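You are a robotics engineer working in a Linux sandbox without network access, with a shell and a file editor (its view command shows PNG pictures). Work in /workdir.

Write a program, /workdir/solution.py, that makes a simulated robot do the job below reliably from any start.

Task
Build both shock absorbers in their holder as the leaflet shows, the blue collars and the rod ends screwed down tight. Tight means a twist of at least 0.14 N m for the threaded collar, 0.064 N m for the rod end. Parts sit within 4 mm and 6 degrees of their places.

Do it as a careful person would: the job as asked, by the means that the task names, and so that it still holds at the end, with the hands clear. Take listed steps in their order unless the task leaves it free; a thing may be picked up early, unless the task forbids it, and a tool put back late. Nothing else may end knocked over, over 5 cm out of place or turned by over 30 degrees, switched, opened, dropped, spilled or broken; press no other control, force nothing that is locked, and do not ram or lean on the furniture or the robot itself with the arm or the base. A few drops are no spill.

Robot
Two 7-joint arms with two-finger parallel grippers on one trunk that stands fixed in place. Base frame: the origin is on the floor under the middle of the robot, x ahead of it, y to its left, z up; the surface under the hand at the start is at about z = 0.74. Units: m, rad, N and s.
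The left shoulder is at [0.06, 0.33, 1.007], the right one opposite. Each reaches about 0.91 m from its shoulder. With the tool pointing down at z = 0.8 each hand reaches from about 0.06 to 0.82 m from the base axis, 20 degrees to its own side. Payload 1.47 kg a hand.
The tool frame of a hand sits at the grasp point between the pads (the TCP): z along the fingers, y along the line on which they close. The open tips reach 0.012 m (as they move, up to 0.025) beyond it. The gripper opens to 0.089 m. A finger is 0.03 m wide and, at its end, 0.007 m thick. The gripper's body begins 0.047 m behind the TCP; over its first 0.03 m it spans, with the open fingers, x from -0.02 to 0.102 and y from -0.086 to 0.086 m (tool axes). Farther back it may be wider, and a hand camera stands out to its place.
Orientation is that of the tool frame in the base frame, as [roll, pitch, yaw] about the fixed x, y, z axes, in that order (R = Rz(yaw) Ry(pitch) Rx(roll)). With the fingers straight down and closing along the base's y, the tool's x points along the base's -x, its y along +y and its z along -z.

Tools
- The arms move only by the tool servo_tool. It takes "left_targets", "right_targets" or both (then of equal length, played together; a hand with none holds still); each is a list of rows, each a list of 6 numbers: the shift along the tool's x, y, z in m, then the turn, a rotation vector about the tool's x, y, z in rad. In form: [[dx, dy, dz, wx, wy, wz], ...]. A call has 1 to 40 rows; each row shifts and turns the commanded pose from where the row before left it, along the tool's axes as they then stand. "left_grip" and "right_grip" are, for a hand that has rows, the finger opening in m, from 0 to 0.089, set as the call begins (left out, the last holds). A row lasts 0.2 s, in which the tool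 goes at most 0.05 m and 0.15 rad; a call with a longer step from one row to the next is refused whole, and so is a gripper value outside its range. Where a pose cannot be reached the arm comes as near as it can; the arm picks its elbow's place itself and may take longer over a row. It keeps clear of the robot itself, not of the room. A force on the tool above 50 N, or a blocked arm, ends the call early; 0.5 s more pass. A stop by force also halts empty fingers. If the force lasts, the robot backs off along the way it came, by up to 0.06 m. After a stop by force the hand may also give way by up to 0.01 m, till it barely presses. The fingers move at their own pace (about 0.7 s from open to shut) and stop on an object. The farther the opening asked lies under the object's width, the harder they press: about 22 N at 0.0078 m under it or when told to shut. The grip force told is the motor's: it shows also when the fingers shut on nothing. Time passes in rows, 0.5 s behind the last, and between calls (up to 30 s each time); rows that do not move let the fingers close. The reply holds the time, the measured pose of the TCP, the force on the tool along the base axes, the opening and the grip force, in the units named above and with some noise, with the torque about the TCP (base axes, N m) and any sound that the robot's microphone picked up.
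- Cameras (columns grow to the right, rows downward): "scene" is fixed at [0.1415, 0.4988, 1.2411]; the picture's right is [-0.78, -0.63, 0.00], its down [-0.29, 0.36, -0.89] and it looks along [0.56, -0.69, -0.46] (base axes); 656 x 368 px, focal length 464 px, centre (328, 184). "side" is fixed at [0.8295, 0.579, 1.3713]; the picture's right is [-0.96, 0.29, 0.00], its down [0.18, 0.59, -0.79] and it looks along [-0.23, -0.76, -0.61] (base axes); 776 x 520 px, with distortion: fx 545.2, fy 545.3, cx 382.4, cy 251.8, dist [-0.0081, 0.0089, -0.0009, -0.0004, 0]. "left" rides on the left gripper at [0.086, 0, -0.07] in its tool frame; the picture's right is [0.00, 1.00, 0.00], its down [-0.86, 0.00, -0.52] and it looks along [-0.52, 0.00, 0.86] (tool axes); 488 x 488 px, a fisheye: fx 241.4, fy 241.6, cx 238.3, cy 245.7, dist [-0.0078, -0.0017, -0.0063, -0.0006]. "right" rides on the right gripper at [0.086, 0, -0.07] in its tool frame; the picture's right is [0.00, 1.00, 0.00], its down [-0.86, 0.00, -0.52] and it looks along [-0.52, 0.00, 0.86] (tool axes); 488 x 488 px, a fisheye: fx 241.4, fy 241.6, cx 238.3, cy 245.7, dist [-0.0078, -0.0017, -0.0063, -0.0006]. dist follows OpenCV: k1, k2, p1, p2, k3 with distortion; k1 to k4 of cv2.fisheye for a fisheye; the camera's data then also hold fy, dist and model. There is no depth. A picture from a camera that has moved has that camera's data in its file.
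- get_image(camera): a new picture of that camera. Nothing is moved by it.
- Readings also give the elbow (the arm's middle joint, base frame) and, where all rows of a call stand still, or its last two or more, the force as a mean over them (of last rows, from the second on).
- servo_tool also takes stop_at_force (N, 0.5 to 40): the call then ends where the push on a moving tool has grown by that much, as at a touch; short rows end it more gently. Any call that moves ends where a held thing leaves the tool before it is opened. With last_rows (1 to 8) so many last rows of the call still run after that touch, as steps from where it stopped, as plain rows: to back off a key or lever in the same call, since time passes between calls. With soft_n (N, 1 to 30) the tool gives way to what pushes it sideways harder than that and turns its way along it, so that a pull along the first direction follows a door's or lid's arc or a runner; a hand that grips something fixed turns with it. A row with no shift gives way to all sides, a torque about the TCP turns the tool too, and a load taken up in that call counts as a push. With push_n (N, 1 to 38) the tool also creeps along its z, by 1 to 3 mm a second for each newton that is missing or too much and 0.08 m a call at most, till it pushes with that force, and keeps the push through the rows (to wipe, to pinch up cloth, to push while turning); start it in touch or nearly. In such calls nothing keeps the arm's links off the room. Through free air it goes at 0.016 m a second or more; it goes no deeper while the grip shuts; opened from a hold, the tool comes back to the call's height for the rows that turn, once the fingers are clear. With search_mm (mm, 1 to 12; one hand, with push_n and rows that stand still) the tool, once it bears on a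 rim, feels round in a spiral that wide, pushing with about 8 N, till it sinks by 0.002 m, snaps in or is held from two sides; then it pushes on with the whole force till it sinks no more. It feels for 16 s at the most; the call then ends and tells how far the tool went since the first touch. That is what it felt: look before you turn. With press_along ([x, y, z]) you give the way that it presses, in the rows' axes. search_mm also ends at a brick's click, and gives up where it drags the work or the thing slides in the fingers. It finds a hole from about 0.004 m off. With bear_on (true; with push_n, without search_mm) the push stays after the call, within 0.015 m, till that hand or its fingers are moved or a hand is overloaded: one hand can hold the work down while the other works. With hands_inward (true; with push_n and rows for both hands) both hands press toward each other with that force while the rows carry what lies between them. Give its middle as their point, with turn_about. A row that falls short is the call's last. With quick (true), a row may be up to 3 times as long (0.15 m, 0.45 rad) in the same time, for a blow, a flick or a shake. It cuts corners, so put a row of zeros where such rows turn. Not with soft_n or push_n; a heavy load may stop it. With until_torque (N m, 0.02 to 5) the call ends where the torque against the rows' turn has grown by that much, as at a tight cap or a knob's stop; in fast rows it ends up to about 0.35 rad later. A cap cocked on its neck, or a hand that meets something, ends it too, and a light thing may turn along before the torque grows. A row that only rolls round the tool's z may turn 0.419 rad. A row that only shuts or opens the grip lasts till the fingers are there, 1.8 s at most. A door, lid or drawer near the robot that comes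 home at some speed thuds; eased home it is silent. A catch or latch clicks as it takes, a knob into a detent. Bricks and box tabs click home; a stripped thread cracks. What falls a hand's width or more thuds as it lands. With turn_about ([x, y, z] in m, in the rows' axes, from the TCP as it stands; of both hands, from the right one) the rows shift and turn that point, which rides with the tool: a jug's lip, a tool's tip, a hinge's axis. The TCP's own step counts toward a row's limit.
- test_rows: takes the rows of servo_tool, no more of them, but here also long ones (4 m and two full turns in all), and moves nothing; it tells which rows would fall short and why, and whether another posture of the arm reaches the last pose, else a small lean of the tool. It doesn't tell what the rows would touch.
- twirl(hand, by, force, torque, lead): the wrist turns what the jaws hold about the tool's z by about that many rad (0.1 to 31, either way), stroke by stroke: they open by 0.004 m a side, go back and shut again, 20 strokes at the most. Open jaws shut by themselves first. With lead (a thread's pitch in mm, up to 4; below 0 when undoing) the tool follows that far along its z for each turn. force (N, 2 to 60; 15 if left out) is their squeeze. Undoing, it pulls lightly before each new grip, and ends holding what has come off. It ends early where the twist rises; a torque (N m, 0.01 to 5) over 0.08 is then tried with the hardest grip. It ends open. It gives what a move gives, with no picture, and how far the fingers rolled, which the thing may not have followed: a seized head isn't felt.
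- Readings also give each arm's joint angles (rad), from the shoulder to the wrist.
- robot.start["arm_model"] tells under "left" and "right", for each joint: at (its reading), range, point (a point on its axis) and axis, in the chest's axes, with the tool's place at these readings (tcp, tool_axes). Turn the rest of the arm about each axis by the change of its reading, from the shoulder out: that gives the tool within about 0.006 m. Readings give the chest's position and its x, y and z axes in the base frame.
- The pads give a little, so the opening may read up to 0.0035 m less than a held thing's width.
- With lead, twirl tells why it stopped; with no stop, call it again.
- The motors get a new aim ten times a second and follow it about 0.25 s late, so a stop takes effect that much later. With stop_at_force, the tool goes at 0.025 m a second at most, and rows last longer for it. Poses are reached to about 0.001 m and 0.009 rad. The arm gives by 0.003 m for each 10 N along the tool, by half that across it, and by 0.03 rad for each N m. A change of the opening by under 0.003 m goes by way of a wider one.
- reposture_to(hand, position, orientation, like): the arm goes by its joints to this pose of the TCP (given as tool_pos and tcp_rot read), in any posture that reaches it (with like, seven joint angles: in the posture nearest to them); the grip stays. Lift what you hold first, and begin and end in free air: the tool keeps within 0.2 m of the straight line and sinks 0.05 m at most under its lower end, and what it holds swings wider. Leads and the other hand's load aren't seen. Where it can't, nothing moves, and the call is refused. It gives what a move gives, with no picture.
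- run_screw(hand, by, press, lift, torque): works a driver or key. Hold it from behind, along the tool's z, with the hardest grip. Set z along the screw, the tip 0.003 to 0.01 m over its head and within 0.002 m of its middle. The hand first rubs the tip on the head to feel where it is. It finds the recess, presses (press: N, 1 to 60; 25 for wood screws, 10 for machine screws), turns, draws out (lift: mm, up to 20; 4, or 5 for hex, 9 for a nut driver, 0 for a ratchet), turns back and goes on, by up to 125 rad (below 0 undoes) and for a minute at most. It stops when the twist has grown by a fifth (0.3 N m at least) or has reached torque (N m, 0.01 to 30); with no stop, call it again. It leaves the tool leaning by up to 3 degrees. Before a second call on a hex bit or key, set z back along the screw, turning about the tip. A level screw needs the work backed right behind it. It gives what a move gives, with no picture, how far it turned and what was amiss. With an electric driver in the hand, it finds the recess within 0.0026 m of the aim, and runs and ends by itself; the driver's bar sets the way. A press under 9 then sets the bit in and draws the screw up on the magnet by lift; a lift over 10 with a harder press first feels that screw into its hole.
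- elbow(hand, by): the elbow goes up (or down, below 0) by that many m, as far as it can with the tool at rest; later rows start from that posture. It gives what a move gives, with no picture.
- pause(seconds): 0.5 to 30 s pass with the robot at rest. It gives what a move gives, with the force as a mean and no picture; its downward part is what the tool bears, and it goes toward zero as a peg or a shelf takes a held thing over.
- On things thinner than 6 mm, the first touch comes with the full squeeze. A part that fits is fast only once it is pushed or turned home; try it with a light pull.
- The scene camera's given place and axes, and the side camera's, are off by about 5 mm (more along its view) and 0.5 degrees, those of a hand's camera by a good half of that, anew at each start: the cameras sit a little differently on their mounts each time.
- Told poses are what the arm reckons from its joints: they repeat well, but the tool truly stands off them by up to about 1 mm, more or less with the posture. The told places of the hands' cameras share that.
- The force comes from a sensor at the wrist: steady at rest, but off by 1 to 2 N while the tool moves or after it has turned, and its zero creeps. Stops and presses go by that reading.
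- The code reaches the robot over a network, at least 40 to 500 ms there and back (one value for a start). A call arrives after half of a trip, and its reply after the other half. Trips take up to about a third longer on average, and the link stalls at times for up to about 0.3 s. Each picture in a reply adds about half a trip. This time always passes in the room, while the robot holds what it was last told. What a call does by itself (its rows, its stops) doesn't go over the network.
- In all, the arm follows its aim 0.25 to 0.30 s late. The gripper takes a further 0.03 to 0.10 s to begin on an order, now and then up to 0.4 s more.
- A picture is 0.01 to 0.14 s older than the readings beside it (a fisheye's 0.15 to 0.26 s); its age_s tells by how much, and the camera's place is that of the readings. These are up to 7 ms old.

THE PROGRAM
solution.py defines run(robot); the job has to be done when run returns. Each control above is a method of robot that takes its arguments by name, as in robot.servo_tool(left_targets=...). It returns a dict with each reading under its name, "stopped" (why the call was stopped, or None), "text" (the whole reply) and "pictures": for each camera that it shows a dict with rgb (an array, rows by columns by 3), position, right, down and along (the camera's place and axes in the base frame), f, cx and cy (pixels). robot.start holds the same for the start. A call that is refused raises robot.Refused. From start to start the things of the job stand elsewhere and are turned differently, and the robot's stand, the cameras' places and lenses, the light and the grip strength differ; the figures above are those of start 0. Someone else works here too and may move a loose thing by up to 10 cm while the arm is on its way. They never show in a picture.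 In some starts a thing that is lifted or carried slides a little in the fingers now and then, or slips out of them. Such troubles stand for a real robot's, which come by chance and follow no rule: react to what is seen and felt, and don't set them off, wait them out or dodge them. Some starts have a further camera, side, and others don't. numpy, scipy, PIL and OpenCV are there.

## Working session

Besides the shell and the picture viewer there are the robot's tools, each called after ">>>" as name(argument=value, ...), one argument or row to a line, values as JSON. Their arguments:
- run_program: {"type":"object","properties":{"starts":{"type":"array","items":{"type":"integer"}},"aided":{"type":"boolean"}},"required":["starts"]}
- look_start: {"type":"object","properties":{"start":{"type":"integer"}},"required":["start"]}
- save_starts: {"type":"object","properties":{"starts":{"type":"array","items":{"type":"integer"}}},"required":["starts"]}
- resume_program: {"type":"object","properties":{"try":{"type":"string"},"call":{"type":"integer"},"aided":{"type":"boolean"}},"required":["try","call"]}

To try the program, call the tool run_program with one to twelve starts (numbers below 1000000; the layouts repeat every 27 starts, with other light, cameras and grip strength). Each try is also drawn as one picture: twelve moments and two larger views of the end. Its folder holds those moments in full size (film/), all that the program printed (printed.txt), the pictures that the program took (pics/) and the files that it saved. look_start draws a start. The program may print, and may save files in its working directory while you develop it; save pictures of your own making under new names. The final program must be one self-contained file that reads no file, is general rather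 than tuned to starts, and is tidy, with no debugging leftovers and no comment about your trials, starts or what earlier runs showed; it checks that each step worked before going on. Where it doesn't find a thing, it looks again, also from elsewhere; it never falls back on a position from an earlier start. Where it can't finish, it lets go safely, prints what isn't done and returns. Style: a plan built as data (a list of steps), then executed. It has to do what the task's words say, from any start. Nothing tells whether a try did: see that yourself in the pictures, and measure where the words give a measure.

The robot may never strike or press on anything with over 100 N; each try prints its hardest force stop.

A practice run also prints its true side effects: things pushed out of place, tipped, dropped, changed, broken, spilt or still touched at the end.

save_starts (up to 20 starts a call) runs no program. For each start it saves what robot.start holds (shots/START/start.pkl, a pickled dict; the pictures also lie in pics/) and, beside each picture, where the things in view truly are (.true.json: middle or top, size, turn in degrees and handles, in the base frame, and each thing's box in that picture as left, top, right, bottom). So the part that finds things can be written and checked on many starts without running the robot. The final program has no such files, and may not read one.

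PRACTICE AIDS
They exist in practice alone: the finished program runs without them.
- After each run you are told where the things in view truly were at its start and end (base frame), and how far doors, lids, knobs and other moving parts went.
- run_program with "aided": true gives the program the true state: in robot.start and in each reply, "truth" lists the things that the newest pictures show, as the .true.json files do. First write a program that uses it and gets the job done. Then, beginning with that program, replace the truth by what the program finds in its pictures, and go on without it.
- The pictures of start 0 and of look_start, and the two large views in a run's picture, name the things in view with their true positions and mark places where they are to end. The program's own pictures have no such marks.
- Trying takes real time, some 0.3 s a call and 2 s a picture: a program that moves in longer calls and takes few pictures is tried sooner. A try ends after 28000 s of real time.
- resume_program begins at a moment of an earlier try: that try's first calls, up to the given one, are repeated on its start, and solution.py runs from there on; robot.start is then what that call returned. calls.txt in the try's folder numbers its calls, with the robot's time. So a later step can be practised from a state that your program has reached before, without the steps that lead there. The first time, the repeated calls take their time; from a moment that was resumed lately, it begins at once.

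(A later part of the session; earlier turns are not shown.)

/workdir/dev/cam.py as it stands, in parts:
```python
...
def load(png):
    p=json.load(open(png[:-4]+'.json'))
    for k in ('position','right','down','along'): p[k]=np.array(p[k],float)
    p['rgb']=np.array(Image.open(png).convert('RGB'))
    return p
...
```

```bash
cd /workdir; cat src/a_head.py src/b_parts.py src/c_vision.py
```

```text
"""Builds two shock absorbers in their holder, in the order of the leaflet.

The hand cameras find the holder and the parts. A body is passed from one hand to the other
to stand it up; the other parts are gripped with the hand leaning, so that the rod passes
between the palm and the camera. Lengths are in metres unless multiplied by MM.
"""
from dataclasses import dataclass, field
from functools import lru_cache

import cv2
import numpy as np
from scipy import ndimage
from scipy.optimize import least_squares
from scipy.spatial.transform import Rotation

MM = 0.001
DEG = np.pi / 180
X, Y, Z = np.eye(3)
TABLE = 0.74
HANDS = ("left", "right")


class Trouble(Exception):
    """A step did not work out."""


# ---------------------------------------------------------------- geometry

def unit(vectors):
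    return vectors / (np.linalg.norm(vectors, axis=-1, keepdims=True) + 1e-12)


def frame(position=(0, 0, 0), rotation=None):
    """A pose as a 4x4 matrix."""
    pose = np.eye(4)
    pose[:3, 3] = position
    if rotation is not None:
        pose[:3, :3] = rotation
    return pose


def turn(vector):
    return Rotation.from_rotvec(vector).as_matrix()


def rotvec(rotation):
    return Rotation.from_matrix(rotation).as_rotvec()


def inverse(pose):
    return frame(-pose[:3, 3] @ pose[:3, :3], pose[:3, :3].T)


def apply(pose, points):
    return np.asarray(points) @ pose[:3, :3].T + pose[:3, 3]


def shifted(pose, by):
    return frame(by) @ pose


def swung(pose, centre, vector):
    """The pose turned by a rotation vector about a point."""
    return frame(centre, turn(vector)) @ frame(-np.asarray(centre)) @ pose


def between(start, end, stride, sweep, least=1):
    """Evenly spaced poses after start up to end, at most stride (m) and sweep (rad) apart."""
    shift = end[:3, 3] - start[:3, 3]
    spin = rotvec(end[:3, :3] @ start[:3, :3].T)
    count = int(np.ceil(max(np.linalg.norm(shift) / stride, np.linalg.norm(spin) / sweep, least) - 1e-6))
    return [frame(start[:3, 3] + shift * k / count, turn(spin * k / count) @ start[:3, :3])
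            for k in range(1, count + 1)]


def heading(vector):
    return np.arctan2(vector[1], vector[0])


def level(angle):
    return np.stack([np.cos(angle), np.sin(angle), 0.0 * angle], -1)


def wrapped(angle, period=2 * np.pi):
    return (angle + period / 2) % period - period / 2


def apart(a, b):
    """Distance seen from above."""
    return np.hypot(a[0] - b[0], a[1] - b[1])


def attitude(azimuth, lean):
    """Tool axes with the camera toward the azimuth and the fingers leaning that way."""
    return turn(azimuth * Z) @ turn(-lean * Y) @ np.diag([1.0, -1.0, -1.0])


def tip_reach(opening):
    """How far the fingertips stand beyond the TCP; they swing on 55 mm links."""
    return np.sqrt(0.055 ** 2 - (opening / 2 - 0.009) ** 2) - 0.0298


# ---------------------------------------------------------------- the parts

@dataclass(frozen=True, eq=False)
class Drum:
    """A cylinder or prism of a part, in mm, and the tone in which it stands out in a picture."""
    tone: str
    radius: float
    foot: float
    top: float
    bore: float = 0.0
    flats: int = 0
    place: np.ndarray = field(default_factory=frame)


@dataclass(frozen=True, eq=False)
class Kind:
    """A sort of part, with its origin in the middle of its foot and z along its axis.

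    width is what the fingers span and grip_at the height of their tips over the foot.
    entry and seat are the foot's heights over the table where it meets the shock and where it rests.
    """
    name: str
    drums: tuple
    width: float
    height: float
    grip_at: float
    entry: float
    seat: float


def kind_in_mm(name, drums, **sizes):
    return Kind(name, tuple(drums), **{key: size * MM for key, size in sizes.items()})


CAP = Drum("blue", 13.7, 13, 25)
TUBE = Drum("", 12, 25, 80)
NUT = Drum("blue", 7, 81, 88.5, flats=6)
ROD = Drum("", 2.9, 88.5, 133)
ROD_TIP = Drum("bright", 2.4, 133, 134)
BODY_EYE = Drum("", 7, -4, 4, place=frame(7 * MM * Z, turn(90 * DEG * Y)))
BALL_EYE = Drum("dark", 9, -4, 4, place=frame(24 * MM * Z, turn(90 * DEG * X)))

BODY = kind_in_mm("shock body", [BODY_EYE, CAP, TUBE, NUT, ROD],
                  width=24, height=134, grip_at=55, entry=20, seat=5)
COLLAR = kind_in_mm("threaded collar", [Drum("blue", 16.7, 0, 9, bore=12.2)],
                    width=34, height=9, grip_at=1, entry=86, seat=35.5)
SPACER = kind_in_mm("preload spacer", [Drum("metal", 16.5, 0, 8, bore=12.3)],
                    width=33, height=8, grip_at=1, entry=86, seat=40.3)
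BUMP = kind_in_mm("bump stop", [Drum("yellow", 7.6, 0, 12)],
                  width=15.3, height=12, grip_at=1.5, entry=139, seat=93)
SPRING = kind_in_mm("coil spring", [Drum("red", 15.3, 0, 75, bore=12.6)],
                    width=31, height=75, grip_at=48, entry=86, seat=48.3)
CUP = kind_in_mm("spring cup", [Drum("", 12, 0, 5), Drum("dark", 16.5, 5, 13)],
                 width=33, height=13, grip_at=5.5, entry=139, seat=118.3)
ROD_END = kind_in_mm("rod end", [Drum("dark", 6.3, 0, 16), BALL_EYE],
                     width=12.6, height=33, grip_at=6, entry=139, seat=138)

PLATE = np.array([60, 160, 4]) * MM
SOCKET = Drum("", 18, 0, 28)
SOCKET_OFFSET = 42 * MM


# ---------------------------------------------------------------- pictures

TONES = {"blue": (-1, 0, 1), "yellow": (0.5, 0.5, -1), "red": (1, -1, 0), "dark": (-0.2, -0.6, -0.2),
         "bright": (0.4, 0.3, 0.3), "metal": (0.8, 0, 0.2), "plate": (1, -0.8, 0)}
MAT_COLOUR = np.array([75, 125, 105])


class View:
    """A fisheye picture with the place of its camera, corrected by how it sits on its mount."""

    def __init__(self, picture, lens, mount, balance, opening):
        self.raw = np.asarray(picture["rgb"], np.float32)
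        self.focal = np.array([picture["f"], picture.get("fy", picture["f"])])
        self.centre = np.array([picture["cx"], picture["cy"]])
        self.dist = np.asarray(picture["dist"], float)
        self.told = camera_pose(picture)
        self.tool = self.told @ inverse(lens)
        self.remount(mount)
        self.rebalance(balance)
        self.clear = self.unhidden(opening)

    def remount(self, mount):
        self.pose = self.told @ frame(mount[:3], turn(mount[3:]))
        self.eye = self.pose[:3, 3]

    def rebalance(self, balance):
        self.rgb = self.raw * np.float32(balance)

    def project(self, points):
        local = (points - self.eye) @ self.pose[:3, :3]
        off_axis = np.hypot(local[..., 0], local[..., 1]) + 1e-12
        angle = np.arctan2(off_axis, local[..., 2])
        bent = angle * np.polyval([*self.dist[::-1], 1], np.minimum(angle, 1.3) ** 2)
        return local[..., :2] * (bent / off_axis)[..., None] * self.focal + self.centre

    def unhidden(self, opening):
        """1 where the picture shows the room, 0 on the hand itself and outside the lens."""
        mask = np.zeros(self.raw.shape[:2], np.uint8)
        cv2.circle(mask, np.int32(self.centre), int(1.04 * self.focal[0]), 1, -1)
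        for box in hand_boxes(opening)[:SEEN_BOXES]:
            pixels = self.project(apply(self.tool, box_points(box, 0.01)))
            cv2.fillConvexPoly(mask, cv2.convexHull(np.int32(pixels.round())), 0)
        return np.float32(cv2.erode(mask, np.ones((5, 5), np.uint8), borderValue=0))

    def sees(self, points):
        return sample(self.clear, self.project(points)) > 0.99


def camera_pose(picture):
    axes = np.stack([picture[key] for key in ("right", "down", "along")], 1)
    return frame(picture["position"], Rotation.from_matrix(axes).as_matrix())


def sample(image, pixels):
    return ndimage.map_coordinates(image, [pixels[..., 1], pixels[..., 0]], order=1)


def peaks(response, offsets, reach):
    """Offset and strength of the best peak in each row, with a liking for near ones."""
    inner = response[:, 1:-1]
    crest = (inner > response[:, :-2]) & (inner >= response[:, 2:]) & (np.abs(offsets[1:-1]) <= reach)
    best = np.argmax(inner * crest * np.exp(-0.5 * (offsets[1:-1] / reach) ** 2), 1)
    rows = np.arange(len(best))
    before, at, after = (response[rows, best + k] for k in range(3))
    fine = np.clip((before - after) / (before - 2 * at + after - 1e-9), -1, 1) * 0.125
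    return offsets[best + 1] + fine, at * crest[rows, best]


# ---------------------------------------------------------------- outlines

def drum_outline(drum, eye):
    """Points, tangents and outward directions of a drum's silhouette as seen from the eye."""
    eye = apply(inverse(drum.place), eye) / MM
    angles = (np.arange(48) + 0.5) * 7.5 * DEG
    facing = angles - wrapped(angles, 2 * np.pi / drum.flats) if drum.flats else angles
    normals, rim = level(facing), level(angles) / np.cos(angles - facing)[:, None]
    pieces = [np.zeros((3, 0, 3))]
    for radius, side in ((drum.radius, 1), (drum.bore, -1))[:2 if drum.bore else 1]:
        wall_seen = side * (normals @ eye - radius) > 0
        for height, end in ((drum.top, 1), (drum.foot, -1)):
            face_seen = end * (eye[2] - height) > 0
            edge = np.full(48, face_seen) if drum.tone in ("bright", "metal") else wall_seen != face_seen
            outward = side * normals if face_seen else 0.2 * side * normals + end * Z
            pieces.append(np.array([rim * radius + height * Z, np.cross(Z, normals), outward])[:, edge])
        if side > 0 and np.hypot(*eye[:2]) > 0.25 * abs(eye[2]) and drum.tone in ("blue", "yellow", "dark"):
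            heights = np.arange(drum.foot + 1, drum.top, 1.2)[:, None] * Z
            for sign in (1, -1):
                out = level(heading(eye) + sign * np.arccos(min(1, radius / np.hypot(*eye[:2]))))
                pieces.append(np.array(np.broadcast_arrays(rim[np.argmax(rim @ out)] * radius + heights, Z, out)))
    curve = np.concatenate(pieces, 1) @ drum.place[:3, :3].T
    curve[0] = curve[0] * MM + drum.place[:3, 3]
    return curve


def covers(drum, points, eye, margin, from_behind=False):
    """Which lines of sight pass through the drum, grown by a margin in mm, before they reach the points."""
    points, eye = (apply(inverse(drum.place), where) / MM for where in (points, eye))
    ray = unit(eye - points) + 1e-9
    ends = (np.array([[drum.foot - margin], [drum.top + margin]]) - points[:, 2]) / ray[:, 2]
    first, last = np.maximum(np.sort(ends, 0), -np.inf if from_behind else 1.0)
    nearest = np.clip(-(points * ray)[:, :2].sum(1) / (ray[:, :2] ** 2).sum(1), first, last)
    radii = np.linalg.norm(points[:, :2] + np.array([nearest, first, last])[..., None] * ray[:, :2], axis=2)
    return (last > first) & (radii[0] < drum.radius + margin) & (radii[1:].max(0) > drum.bore - margin)


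def drums_outline(drums):
    """The outline of a set of drums: a function from the eye to pieces (tone, curve)."""
    def outline(eye):
        for drum in drums:
            if drum.tone:
                curve = drum_outline(drum, eye)
                for other in drums:
                    if other is not drum:
                        curve = curve[:, ~covers(other, curve[0], eye, 0.5, other.tone == drum.tone == "dark")]
                yield drum.tone, curve
    return outline


def plate_outline(eye):
    for out, along in ((X, Y), (-X, Y), (Y, X), (-Y, X)):
        half_out, half_along = np.abs(out) @ PLATE / 2, along @ PLATE / 2
        height = PLATE[2] * (0.7 if eye @ out > half_out else 1)
        steps = np.arange(4 * MM - half_along, half_along - 3 * MM, 3 * MM)[:, None]
        yield "plate", np.broadcast_arrays(half_out * out + steps * along + height * Z, along, out)


# ---------------------------------------------------------------- fitting outlines to pictures

def find_edges(view, outline, pose, reach):
    """Model points in sight, their normals in the picture, the edges found there and their weights."""
    found = [np.zeros((0, 8))]
    offsets = np.arange(-reach - 2, reach + 2.01, 0.25)
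    for tone, curve in outline(apply(inverse(pose), view.eye)):
        curve = np.asarray(curve) @ pose[:3, :3].T
        curve[0] += pose[:3, 3]
        points, tangents, outward = curve[:, view.sees(curve[0])]
        if len(points) < 3:
            continue
        pixels, ahead, outside = view.project(points + 0.1 * MM * np.array([0 * points, tangents, outward]))
        normals = unit((ahead - pixels)[:, ::-1] * [1, -1])
        normals *= np.sign(((outside - pixels) * normals).sum(1, keepdims=True))
        rows = pixels[:, None] + offsets[:, None] * normals[:, None]
        colours = cv2.remap(view.rgb, np.float32(rows), None, cv2.INTER_LINEAR)
        fall = -4 * ndimage.gaussian_filter1d(colours @ TONES[tone], 3, axis=1, order=1, mode="nearest")
        offset, strength = peaks(fall * sample(view.clear, rows), offsets, reach)
        weight = np.clip(strength / max(np.percentile(strength, 60), 6.0), 0, 1) * (strength > 2.0)
        found.append(np.c_[points, normals, pixels + offset[:, None] * normals, weight])
    table = np.concatenate(found)
    return table[:, :3], table[:, 3:5], table[:, 5:7], table[:, 7]


def freedom(shifts=(), turns=(), about=(0, 0, 0)):
    """The ways in which a pose is in doubt, each scaled by how much; about is taken from its origin."""
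    return np.array([[*v, 0, 0, 0] for v in shifts] + [[*np.cross(about, v), *v] for v in turns])


def varied(pose, twist):
    return frame(pose[:3, 3] + twist[:3], turn(twist[3:]) @ pose[:3, :3])


def fit(views, outline, guess, doubt, reaches=(6, 4, 2.5, 2, 1.5)):
    """The pose near the guess whose outline lies on the pictures' edges, and the share that does."""
    amounts, pose, share = np.zeros(len(doubt)), guess, 0.0
    for reach in reaches:
        slopes, misses, weights = [], [], []
        for view in views:
            points, normals, edges, weight = find_edges(view, outline, pose, reach)
            pixels = view.project(points)
            moves = doubt[:, None, :3] + np.cross(doubt[:, None, 3:], points - pose[:3, 3])
            slopes.append(((view.project(points + 0.01 * moves) - pixels) * normals).sum(2).T / 0.01)
            misses.append(((edges - pixels) * normals).sum(1))
            weights.append(weight)
        slopes, misses, weights = (np.concatenate(parts) for parts in (slopes, misses, weights))
        if len(misses) < 12:
            return pose, 0.0
        step = np.zeros(len(doubt))
        for scale in np.linspace(reach, 0.3 * reach, 5):
            trust = weights / (1 + ((misses - slopes @ step) / scale) ** 2) ** 2
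            step = np.linalg.solve((slopes.T * trust) @ slopes + 3 * np.eye(len(doubt)),
                                   (slopes.T * trust) @ misses - 3 * amounts)
        amounts = amounts + step
        pose = varied(guess, amounts @ doubt)
        share = np.mean((np.abs(misses - slopes @ step) < 1.0) & (weights > 0.25))
    return pose, share


def calibrate(views_by_arm, holder):
    """Finds the holder, each camera's seat on its mount and its colour balance, all from the same views."""
    mount_doubt = np.array([3 * MM] * 3 + [0.3 * DEG] * 3)
    holder_doubt = freedom([0.02 * X, 0.02 * Y, 0.3 * MM * Z], [5 * DEG * Z])

    def assume(amounts):
        for (arm, views), mount in zip(views_by_arm.items(), amounts[4:].reshape(-1, 6)):
            arm.mount = mount * mount_doubt
            for view in views:
                view.remount(arm.mount)
        return varied(holder, amounts[:4] @ holder_doubt)

    def misses(amounts, pose, matches):
        change = assume(amounts) @ inverse(pose)
        return np.concatenate([np.tile(0.1 * amounts, 100)] + [
            ((view.project(apply(change, points)) - edges) * normals).sum(1) * weights
            for view, (points, normals, edges, weights) in matches])

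    amounts = np.zeros(4 + 6 * len(views_by_arm))
    for reach in (10, 5, 2.5, 1.5):
        pose = assume(amounts)
        matches = [(view, find_edges(view, plate_outline, pose, reach))
                   for views in views_by_arm.values() for view in views]
        amounts = least_squares(misses, amounts, args=(pose, matches), loss="cauchy", f_scale=reach / 4).x
    pose = assume(amounts)
    mat = apply(pose, box_points(((-0.12, 0.12), (-0.25, 0.25), (0, 0)), 0.01))
    for arm, views in views_by_arm.items():
        colours = [view.raw[tuple(np.int32(view.project(mat[view.sees(mat)])).T[::-1])] for view in views]
        arm.balance = MAT_COLOUR / np.median(np.concatenate(colours), 0)
        for view in views:
            view.rebalance(arm.balance)
    return pose
```

```bash
cd /workdir; cat src/d_find.py src/e_arm.py
```

```text
# ---------------------------------------------------------------- finding things on the table

CELL = 2 * MM
CORNER = np.array([0.2, -0.7, 0.0])
CELLS = CORNER + CELL * np.stack([*np.mgrid[:430, :620], np.zeros((430, 620))], -1)


def cell_of(points):
    index = np.rint((np.asarray(points) - CORNER)[..., :2] / CELL).astype(int)
    return tuple(np.moveaxis(np.clip(index, 0, np.array(CELLS.shape[:2]) - 1), -1, 0))


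def disc(radius):
    size = 2 * int(round(radius / CELL)) + 1
    return cv2.getStructuringElement(cv2.MORPH_ELLIPSE, (size, size))


def top_view(views, height):
    """Colours of a level plane over the table, each the median of the three best views; 0 where unseen."""
    points = CELLS + (TABLE + height) * Z
    colours, sharpness = [], []
    for view in views + views[:1] * (3 - len(views)):
        pixels = np.float32(view.project(points))
        seen = cv2.remap(view.clear, pixels, None, cv2.INTER_LINEAR) > 0.99
        colours.append(cv2.remap(cv2.GaussianBlur(view.rgb, (0, 0), 0.6), pixels, None, cv2.INTER_LINEAR))
        sharpness.append(seen * (view.eye[2] - TABLE) / np.linalg.norm(points - view.eye, axis=2) ** 2)
    order = np.argsort(-np.array(sharpness), 0)[:3]
    seen = np.take_along_axis(np.array(sharpness), order, 0)[..., None] > 0
    best = np.take_along_axis(np.array(colours), order[..., None], 0)
    return np.where(seen[2], np.median(best, 0), best[0] * seen[0])


def find_holder(views):
    """The pale plate on the green mat, or None."""
    red, green, _ = np.moveaxis(top_view(views, PLATE[2]), 2, 0)
    paleness = (red - green) / (red + green + 10)
    patch = CELLS[:71, :101] - CELLS[35, 50]
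    matches = []
    for yaw in np.arange(-20, 21, 5) * DEG:
        plate = np.float32((np.abs(patch @ turn(yaw * Z)) < PLATE / 2).all(2))
        _, score, _, (column, row) = cv2.minMaxLoc(cv2.matchTemplate(paleness, plate, cv2.TM_CCOEFF_NORMED))
        matches.append((score, yaw, row, column))
    _, yaw, row, column = max(matches)
    guess = frame(CELLS[row + 35, column + 50] + TABLE * Z, turn(yaw * Z))
    pose, share = fit(views[-1:], plate_outline, guess, freedom(5 * MM * np.eye(3), [3 * DEG * Z]))
    return shifted(pose, (TABLE - pose[2, 3]) * Z) if share > 0.6 else None


# ---------------------------------------------------------------- the hand's shape

SEEN_BOXES = 9


def hand_boxes(opening):
    """Boxes (x, y and z spans, tool axes) that cover the hand; its camera sees the first ones."""
    half, tip = opening / 2, tip_reach(opening)
    finger = [((-0.015, 0.015), (half, half + 0.007), (tip - 0.012, tip)),
              ((-0.015, 0.015), (half, half + 0.014), (tip - 0.040, tip - 0.012)),
              ((-0.014, 0.014), (half, half + 0.022), (-0.047, tip - 0.040)),
              ((-0.007, 0.007), (half + 0.02, 0.057 + 0.66 * half), (-0.07, tip - 0.052))]
    mirrored = [(x, (-y[1], -y[0]), z) for x, y, z in finger]
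    return finger + mirrored + [((-0.024, 0.031), (-0.053, 0.053), (-0.082, -0.047)),
                                ((-0.038, 0.038), (-0.055, 0.055), (-0.200, -0.082)),
                                ((-0.056, -0.03), (-0.018, 0.018), (-0.122, -0.082)),
                                ((0.072, 0.112), (-0.016, 0.016), (-0.100, -0.064))]


def box_points(box, spacing):
    """Points on the faces of a box."""
    axes = [np.linspace(low, high, int(np.ceil((high - low) / spacing)) + 1) for low, high in box]
    grid = np.stack(np.meshgrid(*axes, indexing="ij"), -1)
    face = np.ones(grid.shape[:3], bool)
    face[1:-1, 1:-1, 1:-1] = False
    return grid[face]


@lru_cache(maxsize=None)
def hand_points(opening_mm):
    boxes = hand_boxes(opening_mm * MM)
    return np.concatenate([box_points(box, 0.005 if box[2][1] > 0 else 0.012) for box in boxes])


# ---------------------------------------------------------------- the arms

class Chain:
    """Kinematics of one arm."""

    def __init__(self, start, hand):
        model = start["arm_model"][hand]
        chest = frame(start["chest position"], np.transpose(start["chest axes"]))
        self.home = np.array(model["at"])
        self.low, self.high = np.array(model["range"]).T
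        self.points = apply(chest, model["point"])
        self.axes = unit(np.array(model["axis"]) @ chest[:3, :3].T)
        self.tool = chest @ frame(model["tcp"], Rotation.from_matrix(np.transpose(model["tool_axes"])).as_matrix())
        self.cross = np.cross(np.eye(3), self.axes[:, None])
        self.shoulder = self.points[0]

    def forward(self, joints):
        """The tool's pose and each joint's point and axis."""
        change = (joints - self.home)[:, None, None]
        turns = np.eye(3) + np.sin(change) * self.cross + (1 - np.cos(change)) * self.cross @ self.cross
        rotation, shift = np.eye(3), np.zeros(3)
        points, axes = np.empty((7, 3)), np.empty((7, 3))
        for i in range(7):
            points[i], axes[i] = rotation @ self.points[i] + shift, rotation @ self.axes[i]
            rotation = rotation @ turns[i]
            shift = points[i] - rotation @ self.points[i]
        return frame(shift, rotation) @ self.tool, points, axes

    def follow(self, joints, goal, rounds=8, raise_elbow=0):
        """The joints that reach the goal by the least change, or None."""
        for i in range(rounds):
            pose, points, axes = self.forward(joints)
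            error = np.r_[goal[:3, 3] - pose[:3, 3], 0.3 * rotvec(goal[:3, :3] @ pose[:3, :3].T)]
            slopes = np.r_[np.cross(axes, pose[:3, 3] - points).T, 0.3 * axes.T]
            wish = -0.5 * joints[2] * np.eye(7)[2] * (i < raise_elbow)
            step = wish + slopes.T @ np.linalg.solve(slopes @ slopes.T + 1e-4 * np.eye(6), error - slopes @ wish)
            if np.linalg.norm(error) < 0.3 * MM and np.abs(step).max() < 0.02:
                return joints
            joints = np.clip(joints + step / max(1, np.abs(step).max() / 0.4), self.low + 0.08, self.high - 0.08)
        return None

    def posture(self, goal):
        """Joints for the goal with the elbow up, or None."""
        wrist = apply(goal, -0.247 * Z) - self.shoulder
        if np.linalg.norm(wrist) > 0.725:
            return None
        joints = np.array([np.sign(self.axes[0, 2]) * heading(wrist), 0.2, 0, 1.6, 0, 1.2, 0])
        pose, _, axes = self.forward(joints)
        roll = np.arctan2(np.cross(pose[:3, 1], goal[:3, 1]) @ axes[6], pose[:3, 1] @ goal[:3, 1])
        joints[6] = np.clip(roll, -2.9, 2.9)
        return self.follow(joints, goal, rounds=40, raise_elbow=28)

    def track(self, joints, way):
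        """The joints along straight lines through the poses, as the arm follows them, or None."""
        course, start = [joints], self.forward(joints)[0]
        for end in way:
            for pose in between(start, end, 0.03, 0.15):
                course.append(self.follow(course[-1], pose))
                if course[-1] is None:
                    return None
            start = end
        return course


class Link:
    """Calls to the robot, and its latest readings."""

    def __init__(self, robot):
        self.robot = robot
        self.readings = dict(robot.start)

    def __call__(self, control, **arguments):
        try:
            reply = getattr(self.robot, control)(**arguments)
        except self.robot.Refused as refusal:
            raise Trouble(f"{control} was refused: {refusal}") from refusal
        self.readings.update(reply)
        return reply


class Arm:
    """One arm with its gripper and camera. aim is the pose that it was last told to take."""

    def __init__(self, link, hand):
        self.link, self.hand = link, hand
        self.side = 1 if hand == "left" else -1
        self.chain = Chain(link.readings, hand)
        self.aim = self.pose
        self.lens = inverse(self.pose) @ camera_pose(link.robot.start["pictures"][hand])
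        self.mount = np.zeros(6)
        self.held = None
        self.grasp = None

    def reading(self, name):
        return np.array(self.link.readings[f"{self.hand}_{name}"], float)

    @property
    def pose(self):
        return frame(self.reading("tool_pos"), Rotation.from_euler("xyz", self.reading("tcp_rot")).as_matrix())

    @property
    def joints(self):
        return self.reading("joint angles")

    @property
    def opening(self):
        return float(self.reading("gripper_width"))

    @property
    def force(self):
        return self.reading("wrist_force")

    def row_to(self, pose):
        """Advances the aim to the pose by one row, rounded as the robot rounds it."""
        step = inverse(self.aim) @ pose
        row = np.r_[step[:3, 3], rotvec(step[:3, :3])].round(4)
        self.aim = self.aim @ frame(row[:3], turn(row[3:]))
        return row.tolist()

    def glide(self, *way, stride=0.04, sweep=0.14, grip=None, rest=0, **options):
        """Goes through the poses in straight lines. Returns why it was stopped, or None."""
        poses, joints = [self.aim], self.joints
        for goal in way:
            for pose in between(poses[-1], goal, stride, sweep):
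                after = self.chain.follow(joints, pose)
                after = joints if after is None else after
                share = 0.15 / max(np.abs(after - joints).max(), 0.15)
                poses += between(poses[-1], pose, stride, sweep, int(np.ceil(1/share)))
                joints = after
        poses += [poses[-1]] * rest
        if grip is not None:
            options[f"{self.hand}_grip"] = float(np.clip(grip, 0, 0.089))
        for first in range(0, len(poses) - 1, 40):
            batch = poses[first:first + 41]
            rows = [self.row_to(pose) for pose in batch[1:]]
            stopped = self.link("servo_tool", **{f"{self.hand}_targets": rows}, **options)["stopped"]
            if stopped and "measured one" in stopped:
                self.aim = self.pose
            elif stopped:
                line = unit(batch[-1][:3, 3] - batch[0][:3, 3])
                self.aim = shifted(self.aim, line * (line @ (self.pose - self.aim)[:3, 3]))
            miss = inverse(self.aim) @ self.pose
            if np.linalg.norm(miss[:3, 3]) > 10 * MM or np.linalg.norm(rotvec(miss[:3, :3])) > 0.03:
                self.aim = self.pose
            if stopped:
                return stopped
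        return None

    def move(self, *way, **options):
        """Like glide, through air that ought to be free."""
        stopped = self.glide(*way, **options)
        if stopped or (way and np.linalg.norm((self.pose - way[-1])[:3, 3]) > 5 * MM):
            raise Trouble(f"the {self.hand} hand did not get there: {stopped or 'it fell short'}")

    def feel(self, by, force, stride=1.5 * MM):
        """Shifts until something pushes back. Returns whether something did."""
        return bool(self.glide(shifted(self.aim, by), stride=stride, stop_at_force=force))

    def grip(self, opening):
        self.glide(grip=opening, rest=1)

    def bring(self, point, goal):
        """Shifts until a point that rides with the tool is at the goal."""
        for _ in range(3):
            miss = goal - apply(self.pose, point)
            if np.hypot(*miss[:2]) < 0.55 * MM and abs(miss[2]) < 1.5 * MM:
                break
            self.move(shifted(self.aim, miss))

    def reposture(self, goal, joints):
        angles = Rotation.from_matrix(goal[:3, :3]).as_euler("xyz")
        stopped = self.link("reposture_to", hand=self.hand, position=goal[:3, 3].tolist(),
                            orientation=angles.tolist(), like=joints.tolist())["stopped"]
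        self.aim = self.pose
        if stopped:
            raise Trouble(f"the {self.hand} arm was stopped: {stopped}")

    def look(self):
        picture = self.link("get_image", camera=self.hand)["pictures"][self.hand]
        return View(picture, self.lens, self.mount, self.opening)
```

```bash
cd /workdir; cat dev/hook.py dev/common.py dev/tools.py; cat mk py show
```

```text
# ---- development hook
import pickle,sys,time as _time,os
class Rec:
    def __init__(s,robot,start=None):
        s._r=robot; s.Refused=robot.Refused; s.start=start or robot.start; s.n=0; s.f=open('calls.log','w',buffering=1); s.pk=open('calls.pkl','wb'); s.t0=_time.time(); s.last=robot.start
        pickle.dump(('start',{},s.start),s.pk)
    def __getattr__(s,name):
        def call(**k):
            s.n+=1
            try: r=getattr(s._r,name)(**k)
            except s.Refused as e:
                print(s.n,name,'REFUSED',e,file=s.f); raise
            pickle.dump((name,k,r),s.pk); s.pk.flush(); s.last=r
            h=k.get('hand') or ('left' if 'left_targets' in k else 'right')
            o={a:(len(b) if a.endswith('targets') else (round(b,4) if isinstance(b,float) else b)) for a,b in k.items() if a not in('like','position','orientation','hand','turn_about','press_along')}
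            o=' '.join(f"{a.replace('left_','').replace('right_','').replace('targets','n')}={b}" for a,b in o.items())
            if 'clock' in r:
                Rm=Rotation.from_euler('xyz',r[h+'_tcp_rot']).as_matrix()
                print(f"{s.n} t{r['clock']} {name[:5]} {h[0]} {o} p{[round(v*1000,1) for v in r[h+'_tool_pos']]} az{np.degrees(np.arctan2(Rm[0,1],-Rm[1,1])):.1f} l{np.degrees(np.arccos(-Rm[2,2])):.1f} F{r[h+'_wrist_force']} T{r[h+'_wrist_torque']} w{r[h+'_gripper_width']*1000:.1f}/{r[h+'_finger_force']}".replace(', ',','),
                      *[f'{a}={b}' for a,b in r.items() if b and not a.startswith(('left','right','chest','text','pictures','truth','clock','stopped in'))],file=s.f)
            else: print(s.n,name,o,file=s.f)
            return r
        return call
    def note(s,*a): print('#',*a,file=s.f)
    def truth(s,*names):
        for t in s.last.get('truth',[]):
            if any(n in t['name'] for n in names): s.note('TRUE',t['name'],t['centre'],t['yaw'],t['tilt'],t['foot_top_z'])
def fmt(pose): return str((pose[:3,3]*1000).round(1).tolist())+' z'+str(pose[:3,2].round(3).tolist())+f' yaw{heading(pose[:3,0])/DEG:.1f}'

def grasp_pose(kind,az,lean,grip_at=None,ahead=None):
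    R=attitude(az,lean)
    if ahead is None: ahead=min(0.015,0.0012/max(np.tan(lean),1e-6))+(0.003 if kind.height>0.03 and lean>0.1 else 0)
    corner=(kind.grip_at if grip_at is None else grip_at)*Z-ahead*level(az)
    return frame(corner-R@[-0.015,0,tip_reach(kind.width)],R)
def boot(robot,s=0):
    st=pickle.load(open(f'/workdir/shots/{s}/start.pkl','rb'))
    r=Rec(robot,st); link=Link(r); L,R=Arm(link,'left'),Arm(link,'right')
    link('pause',seconds=0.5); L.aim=L.pose; R.aim=R.pose
    R.mount=np.load('/workdir/tmp/cal0r.npy')[:6]
    return r,link,L,R
def rep(a,g): a.reposture(g,a.chain.posture(g))
def pick(r,A,kind,xy,az,lean,z=TABLE,squeeze=0,**k):
    g=grasp_pose(kind,az,lean,**k); p=frame([*xy,z]); shape=round_shape(kind.drums)
    high=p@g; high[2,3]=max(0.94,A.aim[2,3]); up=A.aim.copy(); up[2,3]=high[2,3]
    A.move(up,high,shifted(p@g,(kind.height-kind.grip_at+0.012)*Z),grip=kind.width+0.02); v=A.look()
    p,share=fit([v],shape,p,freedom(4*MM*np.eye(3)[:2])); r.note('seen',fmt(p),share)
    t=min([t['centre'] for t in r.last['truth'] if t['name']==kind.name],key=lambda c:apart(c,xy))
    if apart(t,xy)>0.003: r.note('MOVED',t); return pick(r,A,kind,t[:2],az,lean,z,squeeze,**k)
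    A.move(shifted(p@g,0.006*Z),stride=0.02); A.feel(-0.006*Z,4,0.002); A.grip(squeeze)
    held=inverse(A.pose)@p; assert abs(A.opening-kind.width)<0.005
    up=A.aim.copy(); up[2,3]+=0.15; A.move(up); v=A.look(); r.truth(kind.name)
    est=v.tool@held
    seen,share=fit([v],shape,est,freedom([2*MM*X,2*MM*Y,0.5*MM*Z],[3*DEG*v.tool[:3,1]])); r.note('in hand',fmt(est),fmt(seen),share)
    return inverse(v.tool)@seen
def find_shock(r,A,xy):
    v=A.look(); p,share=fit([v],round_shape(BODY.drums[2:]),frame([*xy,0.745]),freedom(2*MM*np.eye(3)[:2])); r.note('shock',fmt(p),share); return p
def stroke(r,A,centre,angle,pitch=0.0,step=0.1,**k):
    n=int(np.ceil(abs(angle)/step)); Rm=A.aim[:3,:3]; down=-Z@Rm
    row=[*(down*pitch*angle/n/2/np.pi).tolist(),*(down*angle/n).tolist()]
    if 'push_n' in k: k['press_along']=down.tolist()
    rp=A.link('servo_tool',**{A.hand+'_targets':[row]*n},turn_about=apply(inverse(A.aim),centre).tolist(),**k)
    A.aim=shifted(swung(A.aim,centre,-angle*Z),-Z*pitch*angle/2/np.pi)
    if rp['stopped'] or 'push_n' in k: A.aim=A.pose
    return rp
def place(r,A,kind,held,sh,az,z_in,z_end,force=3,name=''):
    a0=heading((A.pose[:3,2]))
    cur=A.aim@held; R0=turn((az-a0+heading(cur[:3,0]))*Z)
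    def at(xy,z): return frame([*xy,z],R0)@inverse(held)
    hi=at(sh[:2],0.892); up=A.aim.copy(); up[2,3]=max(up[2,3],hi[2,3])
    A.move(up,shifted(hi,-0.026*level(az))); v=A.look(); r.truth(kind.name)
    tip=(Drum("white",2.4,133,134),)
    p,share=fit([v],round_shape(tip),frame([*sh[:2],0.745]),freedom(1.5*MM*np.eye(3)[:2])); r.note('tip',fmt(p),share)
    est=v.tool@held
    seen,share=fit([v],round_shape(kind.drums),est,freedom([2*MM*X,2*MM*Y,0.5*MM*Z],[1*DEG*v.tool[:3,1]])); r.note('in hand',fmt(est),fmt(seen),share)
    held=inverse(v.tool)@seen; xy=p[:2,3]
    A.move(at(xy,0.892)); 
    if z_in<0.87: A.feel((z_in+0.005-0.892)*Z,3,0.004)
    else: A.move(at(xy,z_in+0.005))
    A.bring(held[:3,3],np.r_[xy,z_in+0.005]); A.look(); r.truth(kind.name); r.note(fmt(A.pose@held))
    hit=A.feel(-0.012*Z,force,0.001); r.note(fmt(A.pose@held))
    if not hit: A.feel((z_end-0.005-(A.aim@held)[2,3])*Z,force,0.003); r.note(fmt(A.pose@held))
    A.look(); r.truth(kind.name)
    A.grip(kind.width+0.012); up=A.aim.copy(); up[2,3]=0.95; A.move(up); A.look(); r.truth(kind.name,'body')
import sys,pickle,glob,importlib.util
sys.path.insert(0,'/workdir/dev')
from cam import sheet
import numpy as np,cv2
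def lib():
    import types
    m=types.ModuleType('sol'); sys.modules['sol']=m
    src=''.join(open(f).read() for f in sorted(glob.glob('/workdir/src/*.py')))
    open('/workdir/tmp/sol.py','w').write(src)
    exec(compile(src,'/workdir/tmp/sol.py','exec'),m.__dict__); return m
def calls(run):
    out=[]; f=open(glob.glob(f'/workdir/runs/{run}*/calls.pkl')[0] if '_' not in run else f'/workdir/runs/{run}/calls.pkl','rb')
    while True:
        try: out.append(pickle.load(f))
        except Exception: return out
def fmt(pose): return str((pose[:3,3]*1000).round(1).tolist())+' z'+str(pose[:3,2].round(3).tolist())+f' yaw{np.degrees(np.arctan2(pose[1,0],pose[0,0])):.1f}'
def overlay(S,view,outline,pose,size=400,gain=1.3,pad=12,reach=1.5,text=''):
    pts,n,e,w=S.find_edges(view,outline,pose,reach); uv=view.project(pts)
    if len(uv)==0: uv=view.project(pose[None,:3,3]); e=uv; w=[0]; pad=40
    c=(uv.min(0)+uv.max(0))/2; k=size/((uv.max(0)-uv.min(0)).max()+2*pad)
    M=np.array([[k,0,size/2-k*c[0]],[0,k,size/2-k*c[1]]])
    im=cv2.warpAffine(np.uint8(255*np.clip(view.rgb/255,0,1)**(1/gain)),M,(size,size),flags=cv2.INTER_CUBIC)
    for a,b,ww in zip(uv,e,w):
        cv2.circle(im,np.int32((M@[*a,1]).round()),1,(0,255,0) if ww>0.25 and np.linalg.norm(a-b)<1 else (255,0,255),-1)
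    cv2.putText(im,text,(2,12),0,0.45,(255,255,0))
    return im
#!/bin/bash
cd /workdir; cat src/*.py dev/hook.py dev/common.py "$@" > solution.py
#!/bin/bash
cd /workdir; OMP_NUM_THREADS=1 OPENBLAS_NUM_THREADS=1 PYTHONPATH=/workdir/dev:$PYTHONPATH exec python3 "$@"
#!/bin/bash
# show [run] [cols] [crop]: log + contact sheet
cd /workdir; R=${1:-$(ls runs | tail -1)}; [ "$R" = "-" ] && R=$(ls runs | tail -1)
sed -e 's/stopped=stopped in/STOP/; s/; the commanded pose now.*got//; s/ (\(left\|right\) hand)//' runs/$R/calls.log | cut -c1-${W:-330}
cat > tmp/show.py <<PY
from tools import *
C=calls('$R')
ims=[list(r['pictures'].values())[0]['rgb'] for n,k,r in C if n=='get_image']
c=${3:-0}
if c: ims=[cv2.resize(i[255-c:255+c,240-c:240+c],(260,260),interpolation=cv2.INTER_CUBIC) for i in ims]
if ims: sheet(ims,${2:-4},'tmp/a.png')
PY
./py tmp/show.py
```

```bash
cd /workdir; cat dev/e2.py dev/e3.py dev/e7.py; cat tmp/stats_layout.py | head -30; python3 -c "
import json
t=json.load(open('shots/0/pics/000_scene.true.json')) if False else None
" ; ls shots/0 shots/0/pics; head -c 2500 shots/0/pics/*scene*.true.json
```

```text
def run(robot):
    b=Bot(robot); log=[]
    def shot(h,tag):
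        p=b.pic(h); log.append(dict(tag=tag,h=h,pic=p,rd={k:v for k,v in b.last.items() if k not in('pictures','text','truth')})); b.show(h if h in('left','right') else 'left',tag)
    repost(b,'left',[0.42,0.22,1.0],att(0,0)); b.show('left')
    repost(b,'right',[0.48,-0.25,0.98],att(0,0)); b.show('right')
    b.grip('right',0.089,2); shot('right','sv')
    for az in (0,80,160,-80):
        b.go('right',[0.62,-0.12,0.88],att(az-1e-3 if az!=-80 else 40,0))
        b.go('right',[0.62,-0.12,0.88],att(az,0),still=2); shot('right','rot')
    b.go('right',[0.62,-0.12,0.88],att(0,0))
    for p,az,t in (([0.64,-0.10,0.83],0,0),([0.68,-0.066,0.83],0,40),([0.68,-0.066,0.83],60,40),([0.68,-0.146,0.84],-25,40),([0.68,-0.106,0.90],20,40),([0.68,-0.275,0.86],0,30),([0.68,-0.275,0.81],0,30),([0.68,-0.275,0.81],-90,-10),([0.68,-0.275,0.86],-90,-10),([0.68,-0.40,0.86],0,0),([0.68,-0.40,0.80],-90,-15),([0.68,-0.40,0.86],-90,0),([0.5,-0.42,0.88],0,10)):
        b.go('right',p,att(az,t),still=2); shot('right','v')
    for w in (0.089,0.06,0.045,0.033,0.024,0.013,0.0):
        b.grip('right',w,5); shot('right','w')
    b.go('right',[0.5,-0.3,1.0],att(0,0),grip=0.089)
    b.go('right',[0.5,-0.05,1.0],att(90,90))
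    b.go('left',[0.5,0.12,1.0],att(0,0),still=2); shot('right','g')
    b.grip('left',0.034,5); shot('right','g')
    b.go('left',[0.5,0.12,1.0],att(90,0),still=2); shot('right','g')
    b.grip('left',0.089,5); shot('right','g')
    b.go('left',[0.5,0.12,0.93],att(0,0),still=2); shot('right','g')
    shot('scene','g'); shot('side','g')
    pickle.dump(log,open('log.pkl','wb'))
def run(robot):
    import sys,time
    sys.stdout=open('out.txt','w',buffering=1); t0=time.time()
    b=Bot(robot); log=[]; h='right'
    def err(p,R,tag):
        q,Q=b.pose(h); print(tag,b.last['clock'],round(time.time()-t0,1),((q-p)*1000).round(1),(Rot.from_matrix(Q@R.T).as_rotvec()*1000).round(0),b.last[h+'_wrist_force'])
    repost(b,'left',[0.38,0.30,1.0],att(0,20))
    repost(b,'right',[0.55,-0.2,0.95],att(0,40))
    for p,R in ((np.array([0.63,-0.1,0.9]),att(20,40)),(np.array([0.63,-0.03,0.92]),att(-10,40)),(np.array([0.63,-0.1,0.92]),att(0,0))):
        b.go(h,p,R); err(p,R,'go')
        b.call('pause',seconds=0.5); err(p,R,'pause')
        b.call('servo_tool',right_targets=[[0.]*6]); err(p,R,'zero')
        for i in range(3): b.go(h,p,R); err(p,R,'corr')
        for i in range(3):
            b.call('servo_tool',right_targets=[[0.,0.0003,0,0,0,0]]); err(p,R,'y+.3')
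        for i in range(2):
            b.call('servo_tool',right_targets=[[*map(float,R.T@[0,0,-0.003]),0,0,0]]*5); err(p,R,'down15')
    p=np.array([0.40,-0.38,0.80]); R=att(0,0)
    b.go(h,p+[0,0,.1],R,grip=0.033); b.go(h,p-[0,0,.025],R)
    r=b.go(h,p-[0,0,0.05],R,step=0.001,stop_at_force=2); err(p,R,'touch'); print(r['text'][-400:])
    b.call('pause',seconds=0.5); err(p,R,'pause')
    for i in range(2): b.call('servo_tool',right_targets=[[0.,0,0.001,0,0,0]]); err(p,R,'z+1')
    R=att(0,40); b.go(h,p,None); b.go(h,p,R);  b.go(h,p-[0,0,.02],R); err(p,R,'free')
    r=b.go(h,p-[0,0,0.05],R,step=0.003,stop_at_force=2); err(p,R,'touch')
    b.call('pause',seconds=0.5); err(p,R,'pause')
    b.go(h,p,R); err(p,R,'free')
def run(robot):
    r,link,L,R=boot(robot); sh=np.array([0.6803,-0.1522]); xy=(0.532,-0.267); A=attitude(53*DEG,0)
    R.move(frame([*xy,0.95],A),frame([*xy,0.81],A),grip=0.03); R.look(); r.truth('rod end')
    R.feel(-0.04*Z,3,0.004); R.look(); R.grip(0); R.look(); held=inverse(R.pose)@frame([*xy,0.74],turn(53*DEG*Z)); held[1,3]=0
    R.move(frame([*xy,0.94],A),frame([*sh,0.925],A)@frame([-0.02,0,0])); R.look(); r.truth('rod end')
    R.move(frame([*sh,0.915],A)); R.bring(held[:3,3],np.r_[sh,0.885]); R.look(); r.truth('rod end')
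    R.feel(-0.015*Z,3,0.001); r.note(fmt(R.pose@held)); R.feel(-0.01*Z,5,0.001); r.note(fmt(R.pose@held)); R.look(); r.truth('rod end')
    for i in range(6):
        rp=link('twirl',hand='right',by=6.28,lead=1.0,torque=0.1); r.note(rp['text'].split('\n')[-1]); R.look(); r.truth('rod end','cup')
        if rp['stopped']: break
import json,glob,pickle,numpy as np
def truth(s):
    T={}
    for f in glob.glob(f'shots/{s}/pics/*.true.json'):
        for t in json.load(open(f))['things']:
            T[(t['name'],tuple(t.get('centre',t.get('top',[]))))]=t
    return list(T.values())
if __name__=='__main__':
  for s in range(40):
    T=truth(s)
    d=pickle.load(open(f'shots/{s}/start.pkl','rb'))
    print(s,len(T),list(d['pictures']),[ (p['rgb'].shape[:2],p['f'],p.get('model')) for p in d['pictures'].values()], d['chest position'])
    if s<29: print('   ',' '.join(f"{t['name'].split()[-1]}({t['centre'][0]:.3f},{t['centre'][1]:.3f},{t['foot_top_z'][0]:.3f}"+(f",y{t['yaw']:.0f}" if 'shock' in t['name'] else '')+(f",T{t['tilt']}" if t['tilt'] and 'body' not in t['name'] else '')+")" for t in sorted(T,key=lambda t:t['name'])))
shots/0:
pics
start.pkl

shots/0/pics:
000_left.json
000_left.png
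000_left.true.json
000_right.json
000_right.png
000_right.true.json
000_scene.json
000_scene.png
000_scene.true.json
000_side.json
000_side.png
000_side.true.json
{"time_s": 0.0, "things": [{"name": "shock body", "centre": [0.711, 0.054, 0.762], "size": [0.028, 0.028, 0.134], "yaw": -110.0, "tilt": 90, "foot_top_z": [0.748, 0.776], "box": [224, 224, 257, 263]}, {"name": "preload spacer", "centre": [0.613, 0.204, 0.744], "size": [0.033, 0.033, 0.008], "yaw": 114.0, "tilt": 0, "foot_top_z": [0.74, 0.748], "box": [196, 309, 220, 329]}, {"name": "bump stop", "centre": [0.754, -0.077, 0.746], "size": [0.015, 0.015, 0.012], "yaw": -107.0, "tilt": 0, "foot_top_z": [0.74, 0.752], "box": [268, 208, 276, 216]}, {"name": "coil spring", "centre": [0.776, -0.194, 0.777], "size": [0.031, 0.031, 0.075], "yaw": 152.0, "tilt": 0, "foot_top_z": [0.74, 0.815], "box": [293, 158, 308, 193]}, {"name": "spring cup", "centre": [0.768, -0.136, 0.746], "size": [0.033, 0.033, 0.013], "yaw": -163.0, "tilt": 0, "foot_top_z": [0.74, 0.753], "box": [279, 193, 294, 204]}, {"name": "shock body", "centre": [0.683, -0.274, 0.762], "size": [0.028, 0.028, 0.134], "yaw": -94.0, "tilt": 90, "foot_top_z": [0.748, 0.776], "box": [333, 171, 380, 194]}, {"name": "preload spacer", "centre": [0.712, -0.393, 0.744], "size": [0.033, 0.033, 0.008], "yaw": 88.0, "tilt": 0, "foot_top_z": [0.74, 0.748], "box": [366, 162, 380, 171]}, {"name": "bump stop", "centre": [0.636, -0.356, 0.746], "size": [0.015, 0.015, 0.012], "yaw": 178.0, "tilt": 0, "foot_top_z": [0.74, 0.752], "box": [388, 176, 395, 183]}, {"name": "coil spring", "centre": [0.507, -0.209, 0.777], "size": [0.031, 0.031, 0.075], "yaw": 133.0, "tilt": 0, "foot_top_z": [0.74, 0.815], "box": [400, 190, 419, 230]}, {"name": "spring cup", "centre": [0.708, -0.482, 0.746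], "size": [0.033, 0.033, 0.013], "yaw": 76.0, "tilt": 0, "foot_top_z": [0.74, 0.753], "box": [387, 150, 400, 158]}, {"name": "threaded collar", "centre": [0.552, -0.054, 0.744], "size": [0.034, 0.034, 0.009], "yaw": -106.0, "tilt": 0, "foot_top_z": [0.74, 0.749], "box": [334, 246, 353, 261]}, {"name": "rod end", "centre": [0.717, 0.226, 0.756], "size": [0.018, 0.013, 0.033], "yaw": -29.0, "tilt": 0, "foot_top_z": [0.74, 0.773], "box": [149, 282, 160, 303]}, {"name": "threaded collar", "centre": [0.622, -0.147, 0.744], "size": [0.034, 0.034, 0.009], "yaw": 53.0, "tilt": 0, "foot_top_z": [0.74, 0.749], "box": [335, 213, 352, 225]}, {"name": "rod end", "centre": [0.532, -0.267, 0.756], "size": [0.018, 0.013, 0.033], "yaw": 53.0, "tilt": 0, "foot_top_z": [0.74, 0.773], "box": [408, 196, 417, 212]}, {"name": "shock rest", "centre": [0.669, -0.273, 0.7
```

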